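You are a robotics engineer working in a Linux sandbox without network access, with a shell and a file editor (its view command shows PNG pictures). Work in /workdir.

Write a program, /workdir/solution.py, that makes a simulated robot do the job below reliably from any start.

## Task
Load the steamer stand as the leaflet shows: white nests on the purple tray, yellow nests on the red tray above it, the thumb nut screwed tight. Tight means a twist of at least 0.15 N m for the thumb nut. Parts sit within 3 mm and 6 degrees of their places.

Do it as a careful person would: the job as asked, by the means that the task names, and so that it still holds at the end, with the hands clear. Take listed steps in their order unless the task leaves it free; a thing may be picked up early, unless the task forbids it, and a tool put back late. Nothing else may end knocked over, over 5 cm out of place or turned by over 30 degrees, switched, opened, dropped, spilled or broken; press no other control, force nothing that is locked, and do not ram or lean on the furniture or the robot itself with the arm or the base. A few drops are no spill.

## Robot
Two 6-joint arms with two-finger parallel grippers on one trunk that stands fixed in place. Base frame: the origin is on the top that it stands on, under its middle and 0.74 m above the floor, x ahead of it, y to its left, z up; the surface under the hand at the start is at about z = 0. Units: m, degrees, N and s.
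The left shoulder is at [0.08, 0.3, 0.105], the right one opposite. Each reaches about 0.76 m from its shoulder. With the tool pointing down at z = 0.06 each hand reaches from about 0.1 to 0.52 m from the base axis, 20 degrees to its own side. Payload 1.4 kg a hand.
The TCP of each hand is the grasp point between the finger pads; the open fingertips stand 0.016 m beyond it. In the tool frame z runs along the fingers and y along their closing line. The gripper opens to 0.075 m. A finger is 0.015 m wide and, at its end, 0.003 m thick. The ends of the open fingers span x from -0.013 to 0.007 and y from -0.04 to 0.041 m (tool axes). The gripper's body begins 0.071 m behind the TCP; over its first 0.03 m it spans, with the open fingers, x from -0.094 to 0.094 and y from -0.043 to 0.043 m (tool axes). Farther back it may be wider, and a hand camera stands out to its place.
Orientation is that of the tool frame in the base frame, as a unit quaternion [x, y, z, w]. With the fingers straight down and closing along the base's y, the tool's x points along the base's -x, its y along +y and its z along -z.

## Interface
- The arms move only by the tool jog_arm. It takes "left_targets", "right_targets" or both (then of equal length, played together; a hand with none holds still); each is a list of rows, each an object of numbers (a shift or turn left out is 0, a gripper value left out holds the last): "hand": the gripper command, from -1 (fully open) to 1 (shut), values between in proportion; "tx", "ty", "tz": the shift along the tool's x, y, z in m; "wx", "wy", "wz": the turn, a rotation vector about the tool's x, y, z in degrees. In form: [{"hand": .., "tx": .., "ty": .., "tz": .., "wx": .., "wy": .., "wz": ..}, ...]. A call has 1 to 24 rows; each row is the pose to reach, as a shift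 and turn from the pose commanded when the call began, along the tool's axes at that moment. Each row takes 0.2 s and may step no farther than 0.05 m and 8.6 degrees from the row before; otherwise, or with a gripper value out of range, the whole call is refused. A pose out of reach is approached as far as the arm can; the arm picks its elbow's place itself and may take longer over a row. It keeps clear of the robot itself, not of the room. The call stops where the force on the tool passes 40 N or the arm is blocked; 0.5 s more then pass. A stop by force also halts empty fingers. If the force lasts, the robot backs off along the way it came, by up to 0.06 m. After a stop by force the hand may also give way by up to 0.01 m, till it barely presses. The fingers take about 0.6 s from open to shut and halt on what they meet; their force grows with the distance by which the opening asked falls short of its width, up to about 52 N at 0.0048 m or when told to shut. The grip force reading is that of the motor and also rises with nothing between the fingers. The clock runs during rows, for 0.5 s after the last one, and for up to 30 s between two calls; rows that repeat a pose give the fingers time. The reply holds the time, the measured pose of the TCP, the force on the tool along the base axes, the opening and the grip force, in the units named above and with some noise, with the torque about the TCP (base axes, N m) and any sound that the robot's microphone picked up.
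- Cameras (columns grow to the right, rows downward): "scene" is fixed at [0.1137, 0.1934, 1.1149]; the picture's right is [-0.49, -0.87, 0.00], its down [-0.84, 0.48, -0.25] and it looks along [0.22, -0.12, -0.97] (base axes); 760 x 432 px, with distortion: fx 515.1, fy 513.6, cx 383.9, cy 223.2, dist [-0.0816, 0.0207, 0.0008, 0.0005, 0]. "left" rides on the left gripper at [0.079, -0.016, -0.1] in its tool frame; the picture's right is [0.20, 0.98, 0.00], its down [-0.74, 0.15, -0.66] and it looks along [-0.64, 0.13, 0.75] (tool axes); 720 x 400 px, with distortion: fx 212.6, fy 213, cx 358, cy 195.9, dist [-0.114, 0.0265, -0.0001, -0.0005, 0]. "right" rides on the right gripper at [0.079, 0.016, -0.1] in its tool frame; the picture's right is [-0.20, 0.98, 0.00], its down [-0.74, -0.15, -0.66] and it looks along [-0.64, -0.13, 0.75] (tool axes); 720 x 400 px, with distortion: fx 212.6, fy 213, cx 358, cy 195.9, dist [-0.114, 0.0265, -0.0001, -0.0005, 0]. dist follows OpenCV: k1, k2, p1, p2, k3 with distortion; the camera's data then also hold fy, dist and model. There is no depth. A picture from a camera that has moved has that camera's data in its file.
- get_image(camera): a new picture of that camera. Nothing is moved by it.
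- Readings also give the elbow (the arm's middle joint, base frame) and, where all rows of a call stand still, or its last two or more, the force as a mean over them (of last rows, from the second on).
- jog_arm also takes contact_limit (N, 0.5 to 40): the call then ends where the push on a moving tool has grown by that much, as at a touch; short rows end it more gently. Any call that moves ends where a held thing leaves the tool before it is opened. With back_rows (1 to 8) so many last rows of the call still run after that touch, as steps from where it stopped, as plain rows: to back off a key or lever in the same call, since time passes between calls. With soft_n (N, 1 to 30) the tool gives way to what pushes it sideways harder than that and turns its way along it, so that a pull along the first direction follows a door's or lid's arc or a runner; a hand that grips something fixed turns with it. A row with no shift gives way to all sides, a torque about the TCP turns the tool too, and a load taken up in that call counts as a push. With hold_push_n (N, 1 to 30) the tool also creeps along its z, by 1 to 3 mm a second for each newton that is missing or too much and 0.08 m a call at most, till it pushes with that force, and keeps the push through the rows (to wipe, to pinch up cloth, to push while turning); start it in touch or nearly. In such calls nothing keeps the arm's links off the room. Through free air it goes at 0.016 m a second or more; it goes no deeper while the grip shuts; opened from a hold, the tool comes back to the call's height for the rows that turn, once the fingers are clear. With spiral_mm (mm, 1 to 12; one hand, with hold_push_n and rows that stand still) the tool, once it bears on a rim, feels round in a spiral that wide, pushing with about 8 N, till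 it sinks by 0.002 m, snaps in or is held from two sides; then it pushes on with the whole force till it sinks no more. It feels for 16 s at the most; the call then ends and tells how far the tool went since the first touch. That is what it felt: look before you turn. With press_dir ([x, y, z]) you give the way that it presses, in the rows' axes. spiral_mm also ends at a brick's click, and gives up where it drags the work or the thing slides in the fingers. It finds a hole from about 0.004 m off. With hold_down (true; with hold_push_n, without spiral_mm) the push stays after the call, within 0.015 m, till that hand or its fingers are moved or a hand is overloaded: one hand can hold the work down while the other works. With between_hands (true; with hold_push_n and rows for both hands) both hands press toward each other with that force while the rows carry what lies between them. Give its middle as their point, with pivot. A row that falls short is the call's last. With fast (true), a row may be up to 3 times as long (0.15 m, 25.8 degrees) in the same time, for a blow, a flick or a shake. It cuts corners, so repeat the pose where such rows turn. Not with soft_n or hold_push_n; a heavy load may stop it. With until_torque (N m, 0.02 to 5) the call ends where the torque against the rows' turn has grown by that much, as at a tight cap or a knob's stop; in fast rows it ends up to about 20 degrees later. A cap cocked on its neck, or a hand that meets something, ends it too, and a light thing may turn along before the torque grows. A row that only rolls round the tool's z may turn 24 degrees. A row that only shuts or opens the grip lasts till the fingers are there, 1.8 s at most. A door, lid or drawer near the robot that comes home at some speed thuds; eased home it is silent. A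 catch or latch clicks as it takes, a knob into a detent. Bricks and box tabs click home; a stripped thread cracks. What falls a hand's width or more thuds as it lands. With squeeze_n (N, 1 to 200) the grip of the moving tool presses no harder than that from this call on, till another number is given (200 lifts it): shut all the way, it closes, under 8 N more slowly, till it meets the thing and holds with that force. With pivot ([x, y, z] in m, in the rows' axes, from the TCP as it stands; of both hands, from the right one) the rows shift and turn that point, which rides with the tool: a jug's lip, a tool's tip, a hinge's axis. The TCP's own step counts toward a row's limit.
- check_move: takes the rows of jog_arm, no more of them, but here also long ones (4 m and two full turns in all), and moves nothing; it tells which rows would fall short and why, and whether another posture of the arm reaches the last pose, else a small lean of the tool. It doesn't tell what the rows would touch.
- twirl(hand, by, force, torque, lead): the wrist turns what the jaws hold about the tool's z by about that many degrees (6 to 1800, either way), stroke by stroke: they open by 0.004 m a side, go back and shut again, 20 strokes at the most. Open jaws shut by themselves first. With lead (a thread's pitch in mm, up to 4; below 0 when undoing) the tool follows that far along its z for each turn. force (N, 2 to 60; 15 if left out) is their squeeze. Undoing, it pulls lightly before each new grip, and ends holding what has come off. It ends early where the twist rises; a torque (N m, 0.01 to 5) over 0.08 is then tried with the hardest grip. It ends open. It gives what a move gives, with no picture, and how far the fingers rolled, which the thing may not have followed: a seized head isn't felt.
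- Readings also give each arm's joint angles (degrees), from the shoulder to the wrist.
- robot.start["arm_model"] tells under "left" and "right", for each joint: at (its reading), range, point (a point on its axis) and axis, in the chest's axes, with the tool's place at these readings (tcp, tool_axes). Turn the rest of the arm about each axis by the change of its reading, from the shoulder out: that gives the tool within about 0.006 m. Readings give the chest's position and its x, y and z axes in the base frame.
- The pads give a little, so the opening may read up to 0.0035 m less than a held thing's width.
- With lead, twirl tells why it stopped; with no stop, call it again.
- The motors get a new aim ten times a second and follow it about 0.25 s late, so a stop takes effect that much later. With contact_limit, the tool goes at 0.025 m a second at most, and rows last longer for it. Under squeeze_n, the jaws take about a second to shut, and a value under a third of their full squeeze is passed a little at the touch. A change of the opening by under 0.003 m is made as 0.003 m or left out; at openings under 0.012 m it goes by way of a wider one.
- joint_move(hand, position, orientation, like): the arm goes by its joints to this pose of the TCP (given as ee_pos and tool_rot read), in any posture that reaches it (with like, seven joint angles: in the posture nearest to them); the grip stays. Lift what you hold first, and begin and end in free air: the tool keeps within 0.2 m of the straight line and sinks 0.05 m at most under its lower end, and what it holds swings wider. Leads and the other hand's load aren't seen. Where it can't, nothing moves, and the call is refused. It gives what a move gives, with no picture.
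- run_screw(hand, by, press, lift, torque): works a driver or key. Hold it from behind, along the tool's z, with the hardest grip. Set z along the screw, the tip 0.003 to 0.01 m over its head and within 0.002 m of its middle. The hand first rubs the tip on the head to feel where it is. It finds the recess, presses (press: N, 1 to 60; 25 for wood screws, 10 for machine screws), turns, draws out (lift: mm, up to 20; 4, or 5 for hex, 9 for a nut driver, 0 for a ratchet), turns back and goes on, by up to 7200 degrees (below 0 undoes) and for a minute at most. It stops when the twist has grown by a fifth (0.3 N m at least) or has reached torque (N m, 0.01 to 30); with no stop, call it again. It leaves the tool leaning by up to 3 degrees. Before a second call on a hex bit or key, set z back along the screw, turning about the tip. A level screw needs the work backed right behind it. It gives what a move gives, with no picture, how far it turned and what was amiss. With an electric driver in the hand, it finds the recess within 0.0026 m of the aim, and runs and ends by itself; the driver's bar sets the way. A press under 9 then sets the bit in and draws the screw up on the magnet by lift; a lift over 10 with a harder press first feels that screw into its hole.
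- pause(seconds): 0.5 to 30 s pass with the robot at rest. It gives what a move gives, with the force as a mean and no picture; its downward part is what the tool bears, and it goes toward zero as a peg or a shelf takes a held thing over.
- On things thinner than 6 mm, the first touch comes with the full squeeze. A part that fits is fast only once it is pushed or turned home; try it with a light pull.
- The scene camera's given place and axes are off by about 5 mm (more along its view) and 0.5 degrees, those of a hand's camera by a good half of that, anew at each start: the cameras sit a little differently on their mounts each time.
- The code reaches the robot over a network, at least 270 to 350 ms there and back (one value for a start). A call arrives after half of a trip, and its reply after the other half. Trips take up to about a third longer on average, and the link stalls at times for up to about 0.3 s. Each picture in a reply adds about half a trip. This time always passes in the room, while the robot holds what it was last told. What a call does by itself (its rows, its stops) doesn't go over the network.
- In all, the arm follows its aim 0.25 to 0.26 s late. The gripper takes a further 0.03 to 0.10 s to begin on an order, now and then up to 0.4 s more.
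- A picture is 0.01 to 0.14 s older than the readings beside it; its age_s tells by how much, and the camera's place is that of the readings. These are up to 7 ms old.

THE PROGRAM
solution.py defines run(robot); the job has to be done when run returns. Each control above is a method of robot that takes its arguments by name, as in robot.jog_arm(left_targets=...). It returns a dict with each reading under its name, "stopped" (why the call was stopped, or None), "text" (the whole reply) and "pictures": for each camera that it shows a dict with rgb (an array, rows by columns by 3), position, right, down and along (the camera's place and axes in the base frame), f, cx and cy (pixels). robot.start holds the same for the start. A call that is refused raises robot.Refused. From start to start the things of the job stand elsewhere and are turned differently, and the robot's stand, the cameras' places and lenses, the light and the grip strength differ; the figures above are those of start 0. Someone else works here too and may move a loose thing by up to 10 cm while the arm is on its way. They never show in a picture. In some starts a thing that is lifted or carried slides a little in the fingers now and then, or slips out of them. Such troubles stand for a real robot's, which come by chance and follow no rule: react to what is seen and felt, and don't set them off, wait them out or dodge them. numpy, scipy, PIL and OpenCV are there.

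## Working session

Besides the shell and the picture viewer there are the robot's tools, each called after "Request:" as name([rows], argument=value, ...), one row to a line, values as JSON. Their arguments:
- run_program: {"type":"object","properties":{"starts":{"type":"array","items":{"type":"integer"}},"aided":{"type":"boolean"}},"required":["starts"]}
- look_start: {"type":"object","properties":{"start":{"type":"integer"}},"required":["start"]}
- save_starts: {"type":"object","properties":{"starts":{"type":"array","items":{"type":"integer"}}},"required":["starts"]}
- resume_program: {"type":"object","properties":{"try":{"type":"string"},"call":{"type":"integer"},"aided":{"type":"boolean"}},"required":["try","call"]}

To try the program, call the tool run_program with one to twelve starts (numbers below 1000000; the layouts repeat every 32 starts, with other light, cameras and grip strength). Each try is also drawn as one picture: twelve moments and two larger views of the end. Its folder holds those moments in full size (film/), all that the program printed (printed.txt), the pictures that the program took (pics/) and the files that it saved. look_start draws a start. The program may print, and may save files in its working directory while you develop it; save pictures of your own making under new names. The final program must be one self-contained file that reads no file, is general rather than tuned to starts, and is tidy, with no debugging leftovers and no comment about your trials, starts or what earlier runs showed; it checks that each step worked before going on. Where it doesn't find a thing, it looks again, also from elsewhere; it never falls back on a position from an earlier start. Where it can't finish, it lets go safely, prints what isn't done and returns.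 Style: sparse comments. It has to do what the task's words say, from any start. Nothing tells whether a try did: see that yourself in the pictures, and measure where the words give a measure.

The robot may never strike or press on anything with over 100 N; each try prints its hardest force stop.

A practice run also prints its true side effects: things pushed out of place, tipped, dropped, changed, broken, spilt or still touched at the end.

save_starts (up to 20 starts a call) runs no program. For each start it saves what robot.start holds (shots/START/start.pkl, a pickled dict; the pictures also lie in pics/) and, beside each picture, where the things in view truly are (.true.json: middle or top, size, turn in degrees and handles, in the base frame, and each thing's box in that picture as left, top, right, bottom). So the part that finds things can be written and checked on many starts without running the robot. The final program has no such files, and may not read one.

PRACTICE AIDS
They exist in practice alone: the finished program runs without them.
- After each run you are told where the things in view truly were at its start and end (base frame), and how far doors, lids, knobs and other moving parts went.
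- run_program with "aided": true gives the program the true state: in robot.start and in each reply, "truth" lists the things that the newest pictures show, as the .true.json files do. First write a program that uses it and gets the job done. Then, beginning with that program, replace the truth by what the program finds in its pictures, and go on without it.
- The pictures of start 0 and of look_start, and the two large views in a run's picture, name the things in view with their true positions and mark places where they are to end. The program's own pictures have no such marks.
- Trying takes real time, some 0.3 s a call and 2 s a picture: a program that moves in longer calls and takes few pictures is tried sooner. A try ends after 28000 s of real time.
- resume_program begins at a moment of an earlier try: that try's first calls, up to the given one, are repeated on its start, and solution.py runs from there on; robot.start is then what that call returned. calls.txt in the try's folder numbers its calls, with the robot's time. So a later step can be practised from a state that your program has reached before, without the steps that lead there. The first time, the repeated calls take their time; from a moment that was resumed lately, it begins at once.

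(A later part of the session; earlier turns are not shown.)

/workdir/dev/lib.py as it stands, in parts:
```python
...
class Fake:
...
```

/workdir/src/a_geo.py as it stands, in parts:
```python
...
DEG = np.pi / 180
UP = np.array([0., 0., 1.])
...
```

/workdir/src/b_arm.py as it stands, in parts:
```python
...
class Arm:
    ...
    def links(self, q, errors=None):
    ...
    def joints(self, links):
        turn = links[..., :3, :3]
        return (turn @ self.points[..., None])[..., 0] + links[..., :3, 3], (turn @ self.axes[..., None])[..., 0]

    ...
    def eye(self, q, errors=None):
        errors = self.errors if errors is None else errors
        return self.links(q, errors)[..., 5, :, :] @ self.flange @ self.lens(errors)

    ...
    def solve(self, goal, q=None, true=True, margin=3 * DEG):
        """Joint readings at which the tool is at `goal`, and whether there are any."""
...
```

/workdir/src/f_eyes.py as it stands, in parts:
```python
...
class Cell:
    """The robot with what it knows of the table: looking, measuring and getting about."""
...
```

View /workdir/dev/m1.png

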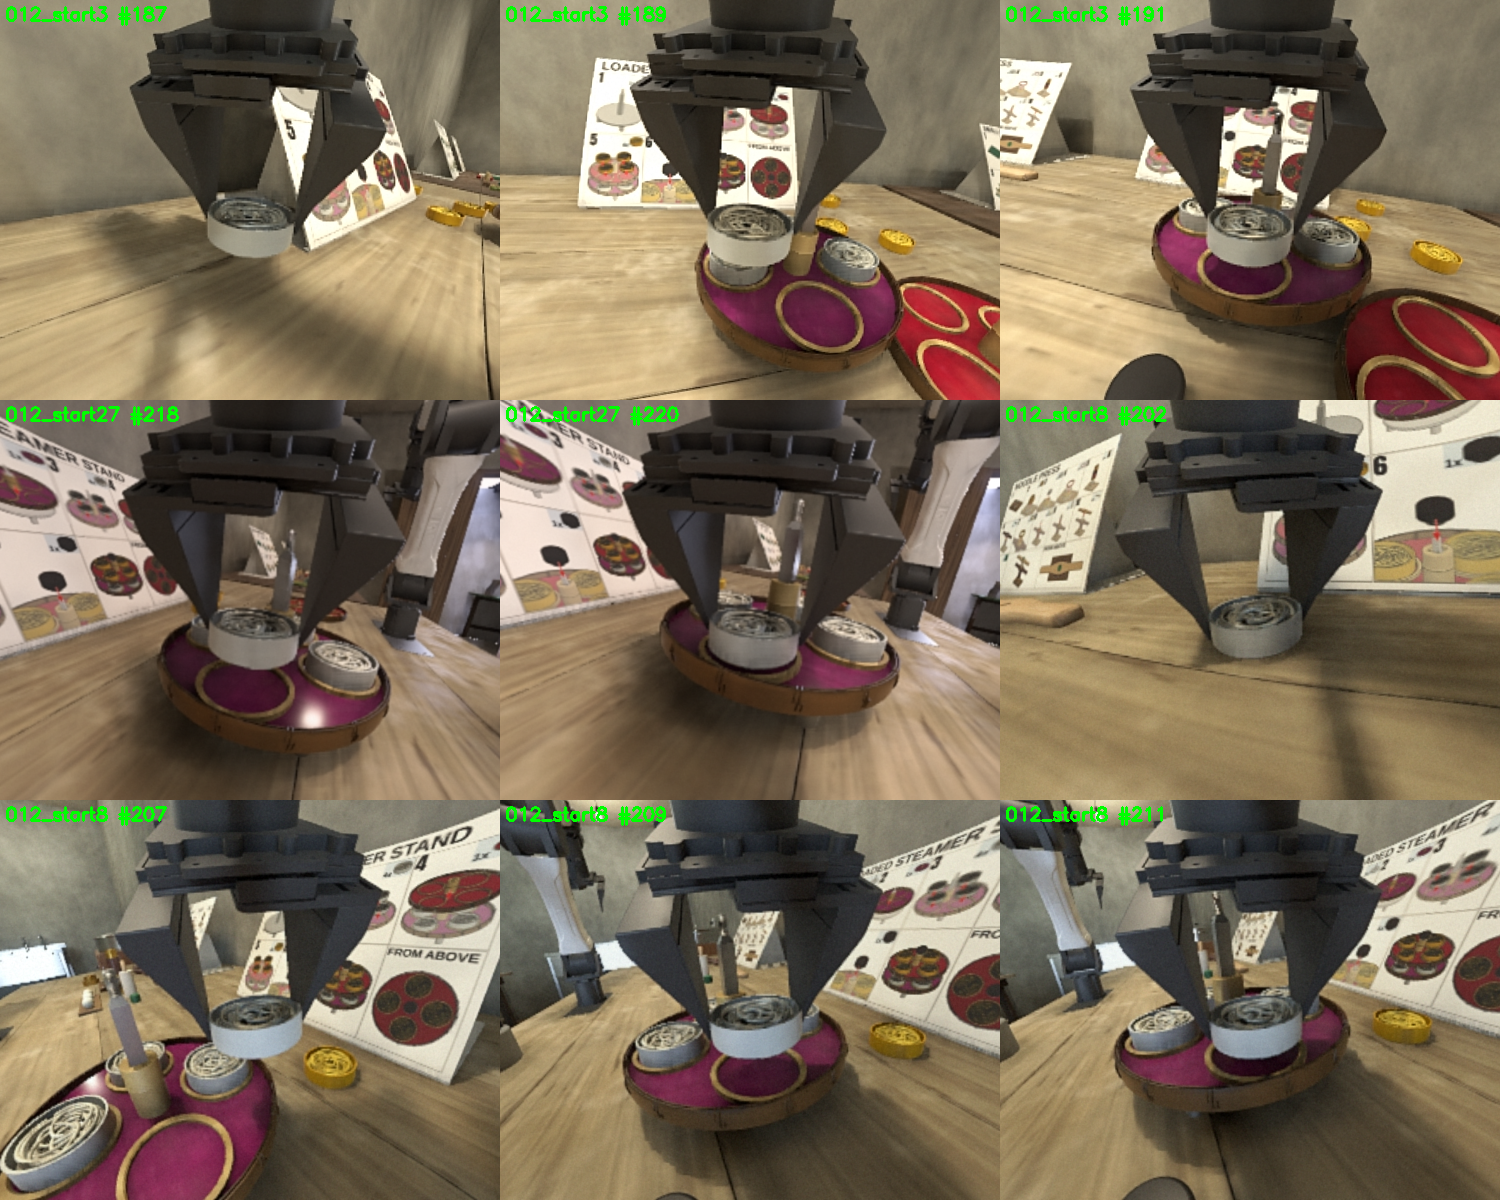

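```bash
cd /workdir && cat > dev/w1.py <<'E'
exec(open('/workdir/dev/lib.py').read())
import os
rows=[]
for r in sys.argv[1:]:
    st=pickle.load(open(f'/workdir/runs/{r}/log.pkl','rb'))[0]; c=Cell(Fake(st))
    for n,name,q0,aims,q1,load,drag,who in pickle.load(open(f'/workdir/runs/{r}/moves.pkl','rb')):
        arm=c.arms[name]
        e=np.zeros(22); e[6:10]=1
        at,along=arm.joints(arm.links(q1))
        masses=np.stack([at[1:3].mean(0),at[2:4].mean(0),at[4],at[5]]); lev=masses[None]-at[1:5,None]
        W=np.array([[1.5,1,.9,.7],[0,1,.9,.7],[0,0,.9,.7],[0,0,0,.7]])
        tq=(np.cross((lev*W[...,None]).sum(1),-UP)*along[1:5]).sum(-1)*9.8
        if len(aims)>2: rows.append((r,name,n,who,load,q0,aims,q1,np.r_[0,tq,0]))
pickle.dump(rows,open('/workdir/dev/w1.pkl','wb'))
for j in (1,2):
  for r in sys.argv[1:2]:
    print('joint',j,r)
    out=[]
    for R,name,n,who,load,q0,aims,q1,tq in rows:
        if R!=r or name!='left': continue
        way=np.sign(aims[-2,j]-aims[-1,j])
        if abs(aims[-2,j]-aims[-1,j])<.2*DEG: continue
        out.append((way,tq[j],(aims[-2,j]-q1[j])/DEG*way,(q1[j]-q0[j])/DEG,(aims[-2,j]-aims[-4,j])/DEG,who,load,n))
    for o in sorted(out,key=lambda o:(o[0],o[1])): print('%d tq %.1f lag %.2f moved %.2f rate %.2f %s %s #%d'%o)
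E
python dev/w1.py 012_start3 012_start27 012_start8 012_start14 | head -90
```

```text
joint 1 012_start3
-1 tq -0.1 lag 0.57 moved -22.05 rate -0.87 follow None #22
-1 tq 0.4 lag 0.20 moved -0.29 rate 0.19 follow None #67
-1 tq 0.4 lag 0.62 moved -10.46 rate -0.83 follow None #65
-1 tq 0.4 lag 0.26 moved -0.83 rate 0.05 follow purple #73
-1 tq 1.7 lag 0.34 moved -26.36 rate -0.85 follow None #63
-1 tq 2.0 lag 0.45 moved -4.02 rate -0.09 follow None #8
-1 tq 2.3 lag 0.68 moved -34.52 rate -0.63 follow None #30
-1 tq 2.4 lag 0.71 moved -29.25 rate -0.48 follow None #3
-1 tq 5.3 lag 1.04 moved -21.91 rate -0.57 follow None #62
-1 tq 6.0 lag 1.06 moved -31.34 rate -0.98 follow None #16
-1 tq 6.8 lag 1.07 moved -0.29 rate -0.10 follow purple #84
-1 tq 6.9 lag 1.31 moved -0.76 rate -0.28 follow purple #80
-1 tq 6.9 lag 1.01 moved -16.40 rate -0.61 follow None #2
-1 tq 6.9 lag 1.53 moved -0.12 rate -0.20 follow purple #82
-1 tq 7.6 lag 1.02 moved -27.80 rate -0.53 follow None #29
-1 tq 9.1 lag 1.58 moved -18.50 rate -0.72 follow white #155
-1 tq 9.4 lag 1.32 moved -0.40 rate -0.02 follow white #159
-1 tq 9.6 lag 1.72 moved -0.28 rate -0.06 follow None #174
-1 tq 10.0 lag 0.72 moved 48.92 rate -0.04 follow None #12
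-1 tq 10.2 lag 1.53 moved -0.95 rate -0.04 follow None #13
-1 tq 10.4 lag 1.67 moved -0.09 rate -0.22 follow white #102
-1 tq 11.4 lag 1.52 moved -0.69 rate -0.03 follow white #153
-1 tq 11.4 lag 1.57 moved -0.19 rate -0.14 follow None #149
-1 tq 11.4 lag 2.07 moved -0.63 rate -0.51 follow white #108
-1 tq 11.5 lag 1.93 moved -0.16 rate -0.19 follow None #147
-1 tq 11.5 lag 1.66 moved -1.45 rate -0.21 follow white #106
-1 tq 12.1 lag 1.28 moved -0.02 rate 0.24 follow None #121
-1 tq 13.2 lag 1.41 moved -1.69 rate -0.29 follow None #182
-1 tq 13.2 lag 1.63 moved -5.19 rate -0.42 follow None #180
1 tq 0.5 lag 0.08 moved 1.37 rate 0.22 follow None #69
1 tq 2.3 lag 0.47 moved -17.44 rate 0.09 follow None #19
1 tq 2.9 lag 0.36 moved 5.98 rate 0.73 follow None #9
1 tq 4.0 lag 0.80 moved 5.42 rate 0.14 follow None #52
1 tq 4.7 lag 0.84 moved 5.28 rate 0.14 follow None #53
1 tq 5.7 lag 1.01 moved 41.83 rate 1.09 follow None #25
1 tq 6.0 lag 0.77 moved -65.60 rate 0.59 follow white #188
1 tq 6.2 lag 0.73 moved 10.29 rate 0.32 follow None #56
1 tq 6.8 lag 0.66 moved 45.17 rate 0.54 follow purple #75
1 tq 6.8 lag 1.07 moved -0.01 rate 0.00 nudge purple #77
1 tq 6.8 lag 0.94 moved 1.06 rate 0.23 follow purple #86
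1 tq 6.8 lag -0.01 moved -1.25 rate 0.50 follow None #89
1 tq 6.9 lag 0.56 moved 0.65 rate 0.00 nudge purple #78
1 tq 7.1 lag 0.65 moved 8.59 rate 0.57 follow white #190
1 tq 8.2 lag 0.96 moved 15.45 rate 0.60 follow None #59
1 tq 9.4 lag 1.21 moved 20.07 rate 1.00 follow None #91
1 tq 9.5 lag 0.95 moved 2.72 rate 0.21 follow white #157
1 tq 9.6 lag 1.51 moved 1.52 rate 0.32 glide_shoulder white #169
1 tq 9.6 lag 1.49 moved 0.05 rate 0.07 glide_shoulder white #170
1 tq 9.6 lag 1.47 moved 0.07 rate 0.07 glide_shoulder white #171
1 tq 10.2 lag 1.18 moved 7.18 rate 0.85 follow None #93
1 tq 10.3 lag 1.18 moved 0.79 rate 0.36 follow None #95
1 tq 10.3 lag 1.13 moved 0.10 rate 0.00 nudge None #98
1 tq 10.4 lag 0.99 moved 1.08 rate 0.33 follow None #97
1 tq 11.2 lag 1.74 moved -6.09 rate 0.47 follow None #143
1 tq 11.2 lag 0.93 moved -6.29 rate 0.23 follow white #129
1 tq 11.4 lag 1.23 moved 41.28 rate 1.06 follow None #26
1 tq 11.5 lag 1.13 moved 3.69 rate 0.36 follow None #145
1 tq 11.5 lag 1.50 moved 0.75 rate 0.14 glide_shoulder white #112
1 tq 11.5 lag 1.54 moved 0.72 rate 0.28 follow None #115
1 tq 11.5 lag 1.47 moved 2.16 rate 0.21 follow white #131
1 tq 11.6 lag 1.63 moved 10.06 rate 0.32 follow white #104
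1 tq 11.7 lag 1.21 moved 0.49 rate 0.72 follow None #117
1 tq 11.7 lag 1.62 moved 1.16 rate 0.23 glide_shoulder white #136
1 tq 11.7 lag 1.38 moved 0.40 rate 0.07 glide_shoulder white #137
1 tq 11.8 lag 1.61 moved 0.17 rate 0.07 glide_shoulder white #138
1 tq 11.8 lag 1.36 moved 1.33 rate 0.30 follow None #141
1 tq 12.0 lag 1.65 moved 3.35 rate 0.40 follow None #119
1 tq 12.1 lag 0.53 moved -0.02 rate 0.80 follow None #123
1 tq 12.1 lag 1.48 moved -0.01 rate 2.02 follow white #127
1 tq 12.2 lag 1.12 moved 20.61 rate 0.91 follow None #176
1 tq 13.3 lag 2.09 moved 13.29 rate 1.12 follow None #178
1 tq 13.3 lag 0.87 moved 4.76 rate 0.55 follow white #186
joint 2 012_start3
-1 tq 5.5 lag 1.56 moved -6.37 rate -1.76 follow white #153
-1 tq 5.5 lag 0.85 moved -6.43 rate -1.44 follow None #174
-1 tq 5.6 lag 0.95 moved -8.71 rate -0.68 follow None #2
-1 tq 5.6 lag 1.04 moved -42.24 rate -1.08 follow None #26
-1 tq 5.6 lag -1.46 moved -18.81 rate -1.56 follow white #186
-1 tq 5.6 lag 0.86 moved -9.54 rate -1.50 follow None #141
-1 tq 5.6 lag 2.34 moved -12.18 rate -1.08 follow None #178
-1 tq 5.6 lag 1.21 moved -42.74 rate -1.10 follow None #25
-1 tq 5.6 lag 0.65 moved -40.60 rate -0.68 follow None #176
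-1 tq 5.6 lag 1.94 moved -33.54 rate -1.05 follow white #104
-1 tq 5.7 lag 1.08 moved -5.58 rate -0.23 follow None #22
-1 tq 5.7 lag 1.52 moved -8.05 rate -1.83 follow None #115
-1 tq 5.7 lag 0.96 moved -5.95 rate -1.49 follow white #102
-1 tq 5.8 lag 1.13 moved -8.26 rate -1.87 follow white #127
-1 tq 5.8 lag 0.88 moved -28.21 rate -1.08 follow None #59
-1 tq 5.9 lag 0.81 moved -2.16 rate -0.16 follow white #190
```

```bash
cd /workdir && cat > dev/w2.py <<'E'
import pickle,numpy as np
np.set_printoptions(suppress=True,precision=3,linewidth=200)
DEG=np.pi/180
rows=pickle.load(open('/workdir/dev/w1.pkl','rb'))
for j in range(6):
  print('joint',j)
  for key in sorted({(r[0],r[1]) for r in rows}):
    X=[];Y=[];kind=[]
    for R,name,n,who,load,q0,aims,q1,tq in rows:
        if (R,name)!=key: continue
        way=np.sign(aims[-2,j]-aims[-1,j])
        if who=='follow':
            if len(aims)<6: continue
            rate=(aims[-2,j]-aims[-5,j])/DEG*way
            if rate<.4 or (q1[j]-q0[j])*way<0: continue
        else:
            rate=0
            if (q1[j]-q0[j])*way<.12*DEG: continue
        X.append([1,abs(tq[j]),way,rate,way*(load in('purple','red'))]);Y.append((aims[-2,j]-q1[j])/DEG*way);kind.append(who=='follow')
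    X=np.array(X);Y=np.array(Y);kind=np.array(kind)
    if len(Y)<12: continue
    w=np.ones(len(Y))
    for _ in range(5):
        b=np.linalg.solve(X.T*w@X+1e-3*np.eye(5),X.T*w@Y); e=Y-X@b; w=1/(1+(e/.2)**2)
    print('  ',key,len(Y),b,'mad %.2f'%(1.48*np.median(abs(e))),'nudges',(~kind).sum(),'mean %.2f sd %.2f'%(e[~kind].mean(),e[~kind].std()) if (~kind).sum() else '','tq %.1f..%.1f'%(X[:,1].min(),X[:,1].max()))
E
python dev/w2.py
```

```text
joint 0
   ('012_start14', 'right') 12 [ 1.337  0.    -0.296 -0.202  0.   ] mad 0.11 nudges 0  tq 0.0..0.0
   ('012_start27', 'left') 26 [ 0.55   0.     0.046 -0.011  0.   ] mad 0.09 nudges 0  tq 0.0..0.0
   ('012_start27', 'right') 18 [0.464 0.    0.003 0.    0.181] mad 0.07 nudges 0  tq 0.0..0.0
   ('012_start3', 'left') 34 [ 0.49   0.    -0.012 -0.006 -0.104] mad 0.11 nudges 0  tq 0.0..0.0
   ('012_start8', 'left') 25 [0.508 0.    0.005 0.003 0.   ] mad 0.11 nudges 0  tq 0.0..0.0
   ('012_start8', 'right') 19 [0.568 0.    0.011 0.008 0.   ] mad 0.05 nudges 0  tq 0.0..0.0
joint 1
   ('012_start14', 'left') 12 [ 0.221  0.087 -0.188  0.019  0.   ] mad 0.09 nudges 0  tq 0.2..8.7
   ('012_start14', 'right') 14 [ 0.394  0.077 -0.075  0.006  0.   ] mad 0.19 nudges 0  tq 0.5..9.8
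   ('012_start27', 'left') 33 [ 0.871  0.067 -0.252 -0.089  0.   ] mad 0.13 nudges 7 mean 0.07 sd 0.18 tq 0.3..12.6
   ('012_start27', 'right') 23 [ 0.393  0.068 -0.083  0.023 -0.264] mad 0.14 nudges 4 mean 0.06 sd 0.07 tq 2.3..13.1
   ('012_start3', 'left') 45 [ 0.524  0.089 -0.095 -0.06  -0.256] mad 0.19 nudges 6 mean 0.04 sd 0.16 tq 0.1..13.3
   ('012_start8', 'left') 40 [ 0.365  0.108 -0.153 -0.038 -0.128] mad 0.11 nudges 5 mean 0.03 sd 0.08 tq 0.0..11.6
   ('012_start8', 'right') 31 [ 0.379  0.052 -0.13   0.111  0.   ] mad 0.27 nudges 4 mean 0.14 sd 0.34 tq 2.1..13.9
joint 2
   ('012_start14', 'left') 12 [-0.87   0.317 -0.097 -0.008  0.   ] mad 0.08 nudges 0  tq 5.3..6.1
   ('012_start14', 'right') 15 [-0.228  0.236 -0.079 -0.142  0.   ] mad 0.11 nudges 0  tq 5.4..6.4
   ('012_start27', 'left') 30 [-1.469  0.443  0.079 -0.101  0.   ] mad 0.21 nudges 0  tq 5.3..6.3
   ('012_start27', 'right') 26 [-1.133  0.327 -0.084  0.08  -0.334] mad 0.18 nudges 0  tq 5.3..6.4
   ('012_start3', 'left') 46 [ 0.486  0.066 -0.205 -0.025 -0.013] mad 0.25 nudges 0  tq 5.2..6.3
   ('012_start8', 'left') 35 [ 0.136  0.145 -0.073 -0.041 -0.172] mad 0.18 nudges 0  tq 5.3..6.3
   ('012_start8', 'right') 26 [ 1.955 -0.212  0.063 -0.006  0.   ] mad 0.25 nudges 0  tq 5.4..6.4
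joint 3
   ('012_start27', 'left') 30 [ 0.207  0.666 -0.145  0.032  0.   ] mad 0.15 nudges 7 mean -0.13 sd 0.28 tq 0.2..1.2
   ('012_start27', 'right') 13 [ 0.615  0.378 -0.077  0.143 -0.33 ] mad 0.08 nudges 2 mean 0.05 sd 0.01 tq 0.2..1.2
   ('012_start3', 'left') 31 [ 0.304  0.394  0.023  0.028 -0.423] mad 0.19 nudges 6 mean -0.04 sd 0.23 tq 0.0..1.2
   ('012_start8', 'left') 28 [ 0.464  0.294 -0.18   0.172 -0.432] mad 0.19 nudges 5 mean -0.08 sd 0.12 tq 0.3..1.2
   ('012_start8', 'right') 14 [-0.04   0.007 -0.317  0.474  0.   ] mad 0.19 nudges 2 mean -0.02 sd 0.02 tq 0.4..1.3
joint 4
   ('012_start27', 'left') 12 [0.547 1.846 0.037 0.183 0.   ] mad 0.09 nudges 5 mean 0.08 sd 0.13 tq 0.0..0.2
   ('012_start3', 'left') 17 [ 0.62   2.561 -0.01   0.048  0.212] mad 0.07 nudges 4 mean -0.02 sd 0.17 tq 0.0..0.2
   ('012_start8', 'left') 17 [ 0.917  0.946  0.048 -0.117  0.   ] mad 0.07 nudges 4 mean -0.09 sd 0.21 tq 0.0..0.1
joint 5
   ('012_start14', 'right') 13 [ 0.436  0.    -0.027  0.058  0.   ] mad 0.14 nudges 0  tq 0.0..0.0
   ('012_start27', 'left') 29 [0.664 0.    0.05  0.057 0.   ] mad 0.14 nudges 7 mean 0.01 sd 0.09 tq 0.0..0.0
   ('012_start27', 'right') 20 [ 0.482  0.     0.056 -0.011  0.089] mad 0.08 nudges 5 mean 0.00 sd 0.08 tq 0.0..0.0
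   ('012_start3', 'left') 32 [ 0.597  0.    -0.034  0.053 -0.089] mad 0.11 nudges 7 mean 0.08 sd 0.11 tq 0.0..0.0
   ('012_start8', 'left') 25 [ 0.748  0.     0.053 -0.004 -0.155] mad 0.13 nudges 9 mean 0.01 sd 0.11 tq 0.0..0.0
   ('012_start8', 'right') 18 [ 0.8    0.     0.006 -0.039  0.   ] mad 0.08 nudges 5 mean 0.03 sd 0.07 tq 0.0..0.0
```

```bash
cd /workdir && wc -l src/*.py dev/*.py && cat src/a_geo.py src/b_arm.py
```

```text
   114 src/a_geo.py
   266 src/b_arm.py
   263 src/c_see.py
    96 src/d_map.py
   208 src/e_room.py
   196 src/f_eyes.py
   127 src/g_plan.py
   177 src/h_hands.py
    72 dev/base.py
     9 dev/build.py
   101 dev/debug.py
    48 dev/kin.py
    24 dev/lib.py
    15 dev/mont.py
    14 dev/pics.py
     6 dev/sub.py
     7 dev/t1.py
    18 dev/t10.py
    12 dev/t11.py
    23 dev/t12.py
    13 dev/t13.py
    18 dev/t14.py
    65 dev/t2.py
    19 dev/t3.py
    64 dev/t4.py
    16 dev/t5.py
     9 dev/t6.py
    10 dev/t7.py
    18 dev/t8.py
    42 dev/t9.py
    17 dev/tab.py
    36 dev/trayfit0.py
    26 dev/u1.py
    28 dev/u2.py
    17 dev/u3.py
    25 dev/u4.py
    12 dev/u5.py
    17 dev/u6.py
    17 dev/u7.py
    31 dev/u8.py
    17 dev/v1.py
    26 dev/v2.py
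    22 dev/v3.py
    32 dev/vis0.py
    24 dev/w1.py
    25 dev/w2.py
    21 dev/x1.py
    23 dev/x2.py
  2486 total
"""Load the steamer stand: purple tray, white nests, red tray, yellow nests, thumb nut.

The arms' readings are only roughly true, so the program keeps a model of their errors and
fits it, together with the places of the parts, to everything that the cameras measure.
"""
import itertools

import cv2
import numpy as np
from scipy.optimize import linear_sum_assignment
from scipy.spatial.transform import Rotation

DEG = np.pi / 180
UP = np.array([0., 0., 1.])

# Sizes of the parts, in m. Each part's frame lies in the middle of its underside.
TRAY_R, TRAY_H, RIM_Z, FLOOR_R, FLOOR_Z, HUB_R = .098, .05, .0135, .094, .005, .0135
POCKET_AT, RING_IN, RING_OUT, RING_Z = .058, .029, .0338, .0088
DISC_R, DISC_Z, POST_HALF, POST_Z, STUD_R, STUD_Z = .08, .032, .006, .1245, .004, .148
NEST_R, NEST_H = .028, .018
NUT_R, NUT_H = .017, .024
FINGER_END, WIDE_OPEN = .016, .075
NAMES = {'stand': 'stand', 'purple': 'purple tray', 'white': 'white nest', 'red': 'red tray',
         'yellow': 'yellow nest', 'nut': 'thumb nut'}


class Trouble(Exception):
    """A step did not work; it may be tried again."""


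# ---------------------------------------------------------------- geometry

def norm(v):
    return np.linalg.norm(v, axis=-1)


def unit(v):
    return v / (norm(v)[..., None] + 1e-12)


def vec(*parts):
    return np.stack(np.broadcast_arrays(*parts), -1).astype(float)


def polar(angle):
    return vec(np.cos(angle), np.sin(angle), 0)


def wrap(angle, period=2 * np.pi):
    return (angle + period / 2) % period - period / 2


def motion(shift, turn=(0., 0., 0.)):
    """4 x 4 poses from shifts and rotation vectors."""
    shift, turn = np.broadcast_arrays(np.asarray(shift, float), np.asarray(turn, float))
    T = np.tile(np.eye(4), shift.shape[:-1] + (1, 1))
    T[..., :3, :3] = Rotation.from_rotvec(turn.reshape(-1, 3).copy()).as_matrix().reshape(shift.shape + (3,))
    T[..., :3, 3] = shift
    return T


def twist(T):
    """Shift and rotation vector of poses that turn by well under half a turn."""
    sine = vec(T[..., 2, 1] - T[..., 1, 2], T[..., 0, 2] - T[..., 2, 0], T[..., 1, 0] - T[..., 0, 1]) / 2
    angle = np.arctan2(norm(sine), (T[..., 0, 0] + T[..., 1, 1] + T[..., 2, 2] - 1) / 2)
    return np.concatenate([T[..., :3, 3], unit(sine) * angle[..., None]], -1)


def inverse(T):
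    out = T.copy()
    out[..., :3, :3] = np.swapaxes(T[..., :3, :3], -1, -2)
    out[..., :3, 3:] = -out[..., :3, :3] @ T[..., :3, 3:]
    return out


def apply(T, points):
    return points @ np.swapaxes(T[..., :3, :3], -1, -2) + (T[..., None, :3, 3] if T.ndim > 2 else T[:3, 3])


def from_axes(place, axes):
    return motion(place, Rotation.from_matrix(np.array(axes, float).T).as_rotvec())


def upright(place, yaw=0.):
    return motion(place, vec(0, 0, yaw))


def yaw_of(T):
    return np.arctan2(T[..., 1, 0], T[..., 0, 0])


def heading_of(tool):
    return np.arctan2(-tool[..., 0, 1], tool[..., 1, 1])


def bearing_of(v):
    return np.arctan2(v[..., 1], v[..., 0])


def lean_of(T):
    return np.arccos(np.clip(T[..., 2, 2], -1, 1))


def tool_pose(place, heading, tilt):
    """Fingers down, tilted toward `heading` about their level closing line; the camera trails."""
    return upright(place, heading) @ motion(np.zeros(3), vec(0, np.pi - np.asarray(tilt), 0))


def raised(T, height):
    return motion(vec(0, 0, height)) @ T


def grid(*axes):
    return [a.ravel() for a in np.meshgrid(*axes, indexing='ij')]


# ---------------------------------------------------------------- arms

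JOINTS = [0, 1, 3, 4, 5, 6]
# Spread of an arm's errors: joint offsets, sag of four joints, base pose, camera mount.
ARM_SPREAD = np.r_[[2.5 * DEG] * 6, .015, .015, .15, .15, [.007] * 3, [.8 * DEG] * 3, [.003] * 3, [.3 * DEG] * 3]
SCENE_SPREAD = np.r_[.005, .005, .012, [.5 * DEG] * 3]


def hand_spheres(width, side):
    """Spheres (x, y, z, radius) that fill the hand, in the tool frame."""
    out = []
    for z in (.014, .009, .003, -.004, -.012, -.021, -.031, -.042, -.053):
        r = np.interp(z, [-.05, -.03, .016], [.012, .007, .0015])
        back = np.interp(z, [-.061, -.05, -.034, -.014, .016], [-.094, -.065, -.045, -.024, -.006])
        for x in np.linspace(back + r, .006 - r, 2 + int((.006 - back - 2 * r) / max(.007, 1.3 * r))):
            out += [(x, s * (width / 2 + r), z, r) for s in (-1, 1)]
    half = max(.032, width / 2 + .016)
    out += [(x, y, -.075, .013) for x in np.linspace(-.082, -.005, 6) for y in np.linspace(-half, half, 7)]
    out += [(-.044, 0, z, .033) for z in (-.1, -.125, -.15, -.175)] + [(-.08, 0, -.1, .018)]
    out += [(x, -.013 * side, -.105, .007) for x in np.linspace(-.01, .055, 7)]
    return np.array(out + [(.079, -.016 * side, -.1, .023)])


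class Arm:
    """One arm: kinematics with and without its errors, and moves that allow for joint friction."""

    def __init__(self, robot, name):
        start, model = robot.start, robot.start['arm_model'][name]
        self.robot, self.name, self.side = robot, name, 1 if name == 'left' else -1
        self.at = np.array(model['at'])[JOINTS] * DEG
        self.low, self.high = np.array(model['range'])[JOINTS].T * DEG
        self.points = np.array(model['point'])[JOINTS] + start['chest position']
        self.axes = unit(np.array(model['axis'])[JOINTS])
        self.screws = np.zeros((6, 4, 4))
        self.screws[:, :3, :3] = np.cross(np.eye(3), self.axes[:, None])
        self.screws[:, :3, 3] = np.cross(self.points, self.axes)
        self.flange = from_axes(np.add(model['tcp'], start['chest position']), model['tool_axes'])
        self.mount = inverse(self.flange) @ camera_pose(start['pictures'][name])
        self.base = self.points[0] * [1, 1, 0]
        self.errors = np.zeros(len(ARM_SPREAD))
        self.drag = np.tile([.35, .85, .85, .65, .65, .65], (2, 1)) * DEG
        self.q, self.aim, self.adrift = self.at.copy(), self.at.copy(), True
        self.width, self.reply, self.load, self.hold = start[name + '_width'], start, None, None

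    def links(self, q, errors=None):
        if errors is not None:
            at, along = self.joints(self.links(q))
            masses = np.stack([at[..., 1:3, :].mean(-2), at[..., 2:4, :].mean(-2), at[..., 4, :], at[..., 5, :]], -2)
            levers = masses[..., None, :, :] - at[..., 1:5, None, :]
            weight = np.array([[1.5, 1, .9, .7], [0, 1, .9, .7], [0, 0, .9, .7], [0, 0, 0, .7]])
            torque = (np.cross((levers * weight[..., None]).sum(-2), -UP) * along[..., 1:5, :]).sum(-1)
            sag = torque * errors[..., 6:10]
            q = q + errors[..., :6] + np.concatenate([0 * sag[..., :1], sag, 0 * sag[..., :1]], -1)
            T = motion(self.points[0] + errors[..., 10:13], errors[..., 13:16]) @ motion(-self.points[0])
        else:
            T = np.eye(4)
        out = []
        for i, screw in enumerate(self.screws):
            angle = (q[..., i] - self.at[i])[..., None, None]
            T = T @ (np.eye(4) + np.sin(angle) * screw + (1 - np.cos(angle)) * (screw @ screw))
            out.append(T)
        return np.stack(out, -3)

    def joints(self, links):
        turn = links[..., :3, :3]
        return (turn @ self.points[..., None])[..., 0] + links[..., :3, 3], (turn @ self.axes[..., None])[..., 0]

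    def read_pose(self, q):
        return self.links(q)[..., 5, :, :] @ self.flange

    def tool(self, q=None):
        return self.links(self.q if q is None else q, self.errors)[..., 5, :, :] @ self.flange

    def eye(self, q, errors=None):
        errors = self.errors if errors is None else errors
        return self.links(q, errors)[..., 5, :, :] @ self.flange @ self.lens(errors)

    def lens(self, errors=None):
        errors = self.errors if errors is None else errors
        return motion(errors[..., 16:19]) @ self.mount @ motion(np.zeros(3), errors[..., 19:])

    def jacobian(self, links, point):
        at, along = self.joints(links)
        return np.swapaxes(np.concatenate([np.cross(along, point[..., None, :] - at), along], -1), -1, -2)

    def solve(self, goal, q=None, true=True, margin=3 * DEG):
        """Joint readings at which the tool is at `goal`, and whether there are any."""
        low, high = self.low + margin, self.high - margin
        low[2] += 3 * margin
        if q is None:
            bearing = bearing_of(goal[..., :3, 3] - self.base)
            roll = wrap(heading_of(goal) - bearing)
            q = vec(bearing * np.sign(self.axes[0, 2]), .3, 1.4, 1, np.pi / 2, roll * np.sign(self.axes[5, 2]))
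        q = np.clip(np.broadcast_to(q, goal.shape[:-2] + (6,)), low, high)
        for _ in range(16):
            links = self.links(q, self.errors if true else None)
            T = links[..., 5, :, :] @ self.flange
            miss = np.concatenate([(goal - T)[..., :3, 3], twist(goal @ inverse(T))[..., 3:]], -1)
            if np.abs(miss).max() < 1e-5:
                break
            J = self.jacobian(links, T[..., :3, 3])
            Jt = np.swapaxes(J, -1, -2)
            step = np.linalg.solve(Jt @ J + 1e-4 * np.eye(6), Jt @ miss[..., None])[..., 0]
            q = np.clip(q + step / np.maximum(1, np.abs(step).max(-1, keepdims=True) / .5), low, high)
        return q, np.abs(miss).max(-1) < 5e-4

    def spheres(self, q, width=None, load=None):
        """Centres and radii of spheres round the hand, its load and the arm."""
        links = self.links(q, self.errors)
        hand = hand_spheres(self.width if width is None else width, self.side)
        if load is not None:
            hand = np.vstack([hand, load])
        at, _ = self.joints(links)
        share = np.linspace(0, 1, 7)[:, None]
        limbs = [at[..., i:i + 1, :] * (1 - share) + at[..., i + 1:i + 2, :] * share for i in (2, 1)]
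        centres = [apply(links[..., 5, :, :] @ self.flange, hand[:, :3]), at[..., 4:5, :]] + limbs
        return np.concatenate(centres, -2), np.r_[hand[:, 3], [.04] * 15]

    def call(self, control, **arguments):
        reply = self.reply = getattr(self.robot, control)(**arguments)
        read = motion(reply[self.name + '_ee_pos'], Rotation.from_quat(reply[self.name + '_tool_rot']).as_rotvec())
        self.q = self.solve(read, np.array(reply[self.name + '_joint angles'])[JOINTS] * DEG, False, -DEG)[0]
        self.width = reply[self.name + '_width']
        return reply

    def lose_aim(self):
        self.aim, self.adrift = self.q.copy(), True

    def find_aim(self):
        """Rows count from the commanded pose, which only a joint move sets outright."""
        self.aim = np.clip(self.q, self.low + DEG, self.high - DEG)
        T = self.read_pose(self.aim)
        self.call('joint_move', hand=self.name, position=T[:3, 3].tolist(),
                  orientation=Rotation.from_matrix(T[:3, :3]).as_quat().tolist())
        self.adrift = False

    def send(self, aims, widths=None, **options):
        aims = np.clip(aims, self.low + .3 * DEG, self.high - .3 * DEG)
        T = inverse(self.read_pose(self.aim)) @ self.read_pose(aims)
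        turns = Rotation.from_matrix(T[:, :3, :3]).as_rotvec(degrees=True)
        rows = [dict(zip(('tx', 'ty', 'tz', 'wx', 'wy', 'wz'), row.tolist())) for row in np.c_[T[:, :3, 3], turns]]
        if widths is not None:
            for row, width in zip(rows, np.broadcast_to(widths, len(rows))):
                row['hand'] = float(np.clip(1 - 2 * width / WIDE_OPEN, -1, 1))
        before = self.q.copy()  #D
        reply = self.call('jog_arm', **{self.name + '_targets': rows}, **options)
        DEV['moves'].append((len(DEV['log']), self.name, before, aims, self.q.copy(), self.load and self.load.kind, self.drag.copy(), sys._getframe(1).f_code.co_name))  #D
        self.aim = aims[-1]
        why = reply['stopped'] or next((key for key in reply if 'out of reach' in key), None)
        if why:
            self.lose_aim()
            raise Trouble(f'the {self.name} arm stopped: {why}')

    def slack(self, q):
        """The aim at which friction alone holds the joints at q."""
        return q + (self.drag[0] - self.drag[1]) / 2

    def push(self, way):
        """What the aim must lead by to keep the joints going that way."""
        return self.slack(0) + way * self.drag.mean(0)

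    def learn_drag(self, goal, way):
        miss = np.clip((goal - self.q) * way, -.5 * DEG, .5 * DEG)
        self.drag += .6 * miss * np.array([way > .9, way < -.9])
        self.drag = np.clip(self.drag, -.4 * DEG, 2.5 * DEG)

    def follow(self, path, speed, width=None, free=True):
        """Run along closely spaced joint values, at no more than `speed` (m/s, at each of them)."""
        steps = self.lengths(path) + 1e-6
        speed = np.broadcast_to(speed, len(path))
        run = np.r_[0, np.cumsum(steps)]
        bound = np.r_[.02, speed[1:-1], .02] ** 2
        pace = np.sqrt((bound + .6 * np.abs(run - run[:, None])).min(1))
        times = np.r_[0, np.cumsum(2 * steps / (pace[1:] + pace[:-1]))]
        if times[-1] > 4.2 and len(path) > 2:
            half = int(np.clip(np.searchsorted(times, times[-1] / 2), 1, len(path) - 2))
            self.follow(path[:half + 1], speed[:half + 1], width, False)
            return self.follow(path[half:], speed[half:], width, free)
        count = min(21, int(np.ceil(times[-1] / .2)))
        ticks = np.linspace(0, times[-1], count + 1)
        Q = np.stack([np.interp(ticks, times, column) for column in path.T], 1)
        rate = np.diff(Q, axis=0)
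        ways = np.clip(np.cumsum(rate[:1], 0) / (.1 * DEG), -1, 1)
        for change in rate[1:]:
            ways = np.vstack([ways, np.clip(ways[-1] + change / (.1 * DEG), -1, 1)])
        lead = np.vstack([rate[1:], np.zeros(6)]) * [0, 0, 0, 1, 1, 1]
        aims = Q[1:] + lead + self.push(ways)
        self.send(np.vstack([aims, aims[-1], self.slack(Q[-1])]), width)
        if free:
            self.learn_drag(Q[-1], ways[-1])

    def lengths(self, path):
        T = self.read_pose(path)
        step = twist(inverse(T[..., :-1, :, :]) @ T[..., 1:, :, :])
        joints = np.abs(np.diff(path, axis=-2)).max(-1)
        return np.maximum(norm(step[..., :3]), np.maximum(.36 * norm(step[..., 3:]), .25 * joints))

    def line(self, goal, count=None):
        """Joint values along the straight way from here to a pose."""
        here = self.tool()
        turn = twist(inverse(here) @ goal)[3:]
        share = np.linspace(0, 1, count or 3 + int(norm((goal - here)[:3, 3]) / .004 + norm(turn) / DEG))[:, None]
        T = motion(share * (goal - here)[:3, 3]) @ here @ motion(np.zeros(3), share * turn)
        path, reached = self.solve(T, self.q, margin=.5 * DEG)
        if not reached[2:].all():
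            raise Trouble(f'the {self.name} arm cannot reach there')
        return path

    def glide(self, goal, speed=.05, width=None, free=True):
        self.follow(self.line(goal), speed, width, free)

    def nudge(self, change):
        way, goal = np.sign(change), self.q + change
        self.send(np.array([goal + self.push(way)] * 3 + [self.slack(goal)]))
        self.learn_drag(goal, way)

    def lowered(self, q, point, height):
        """q with the shoulder alone turned until `point` of the tool is at that height."""
        q = q.copy()
        for _ in range(3):
            links = self.links(q, self.errors)
            place = apply(links[5] @ self.flange, point)
            q[1] += (height - place[2]) / self.jacobian(links, place)[2, 1]
        return q

    def glide_shoulder(self, angle):
        """Turn the shoulder alone, slowly, while friction holds the other joints."""
        way = np.sign(angle - self.q[1]) * np.eye(6)[1]
        path = np.linspace(self.q, self.q + way * abs(angle - self.q[1]), 7)[1:]
        self.send(np.vstack([path + self.push(way), path[-1] + self.push(way), self.slack(path[-1])]))

    def settle(self, goal, point=np.zeros(3), within=(.001, .0015, 1.5 * DEG), hover=False, tries=8):
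        """Bring `point` of the tool to where it is at `goal`, within (across, height, angle).

        The large joints move in jerks, so the wrist takes up what they leave. With `hover`, the
        hand stays up, at a spot from which the shoulder alone will lower it to the goal.
        """
        target = apply(goal, point)
        scale = 1 / np.repeat(within, [2, 1, 3])
        for attempt in range(tries + 1):
            q = self.lowered(self.q, point, target[2]) if hover else self.q
            links = self.links(q, self.errors)
            T = links[5] @ self.flange
            miss = np.r_[target - apply(T, point), twist(goal @ inverse(T))[3:]] * scale
            worst = max(norm(miss[:2]), abs(miss[2]), norm(miss[3:]))
            if worst < 1 or attempt == tries:
                return worst
            J = self.jacobian(links, apply(T, point)) * scale[:, None]
            jerk = np.array([.15, 0 if hover else .15, .25, .1, .1, .1]) * DEG * norm(J.T) + .1
            best = None
            for chosen in itertools.product([False, True], repeat=6):
                chosen = np.array(chosen)
                change = np.zeros(6)
                change[chosen] = np.linalg.lstsq(J[:, chosen], miss, rcond=None)[0]
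                cost = np.sum((miss - J @ change) ** 2) + np.sum(jerk[chosen] ** 2)
                if change[[0, 2, 3, 4, 5] if hover else slice(None)].any() and (best is None or cost < best[0]):
                    best = cost, change
            self.nudge(np.clip(best[1], -2.5 * DEG, 2.5 * DEG) * [1, not hover, 1, 1, 1, 1])

    def rest(self):
        self.send(np.array([self.slack(self.q)]))

    def grip(self, width, squeeze=None):
        self.send(np.array([self.aim]), width, **({} if squeeze is None else {'squeeze_n': squeeze}))
```

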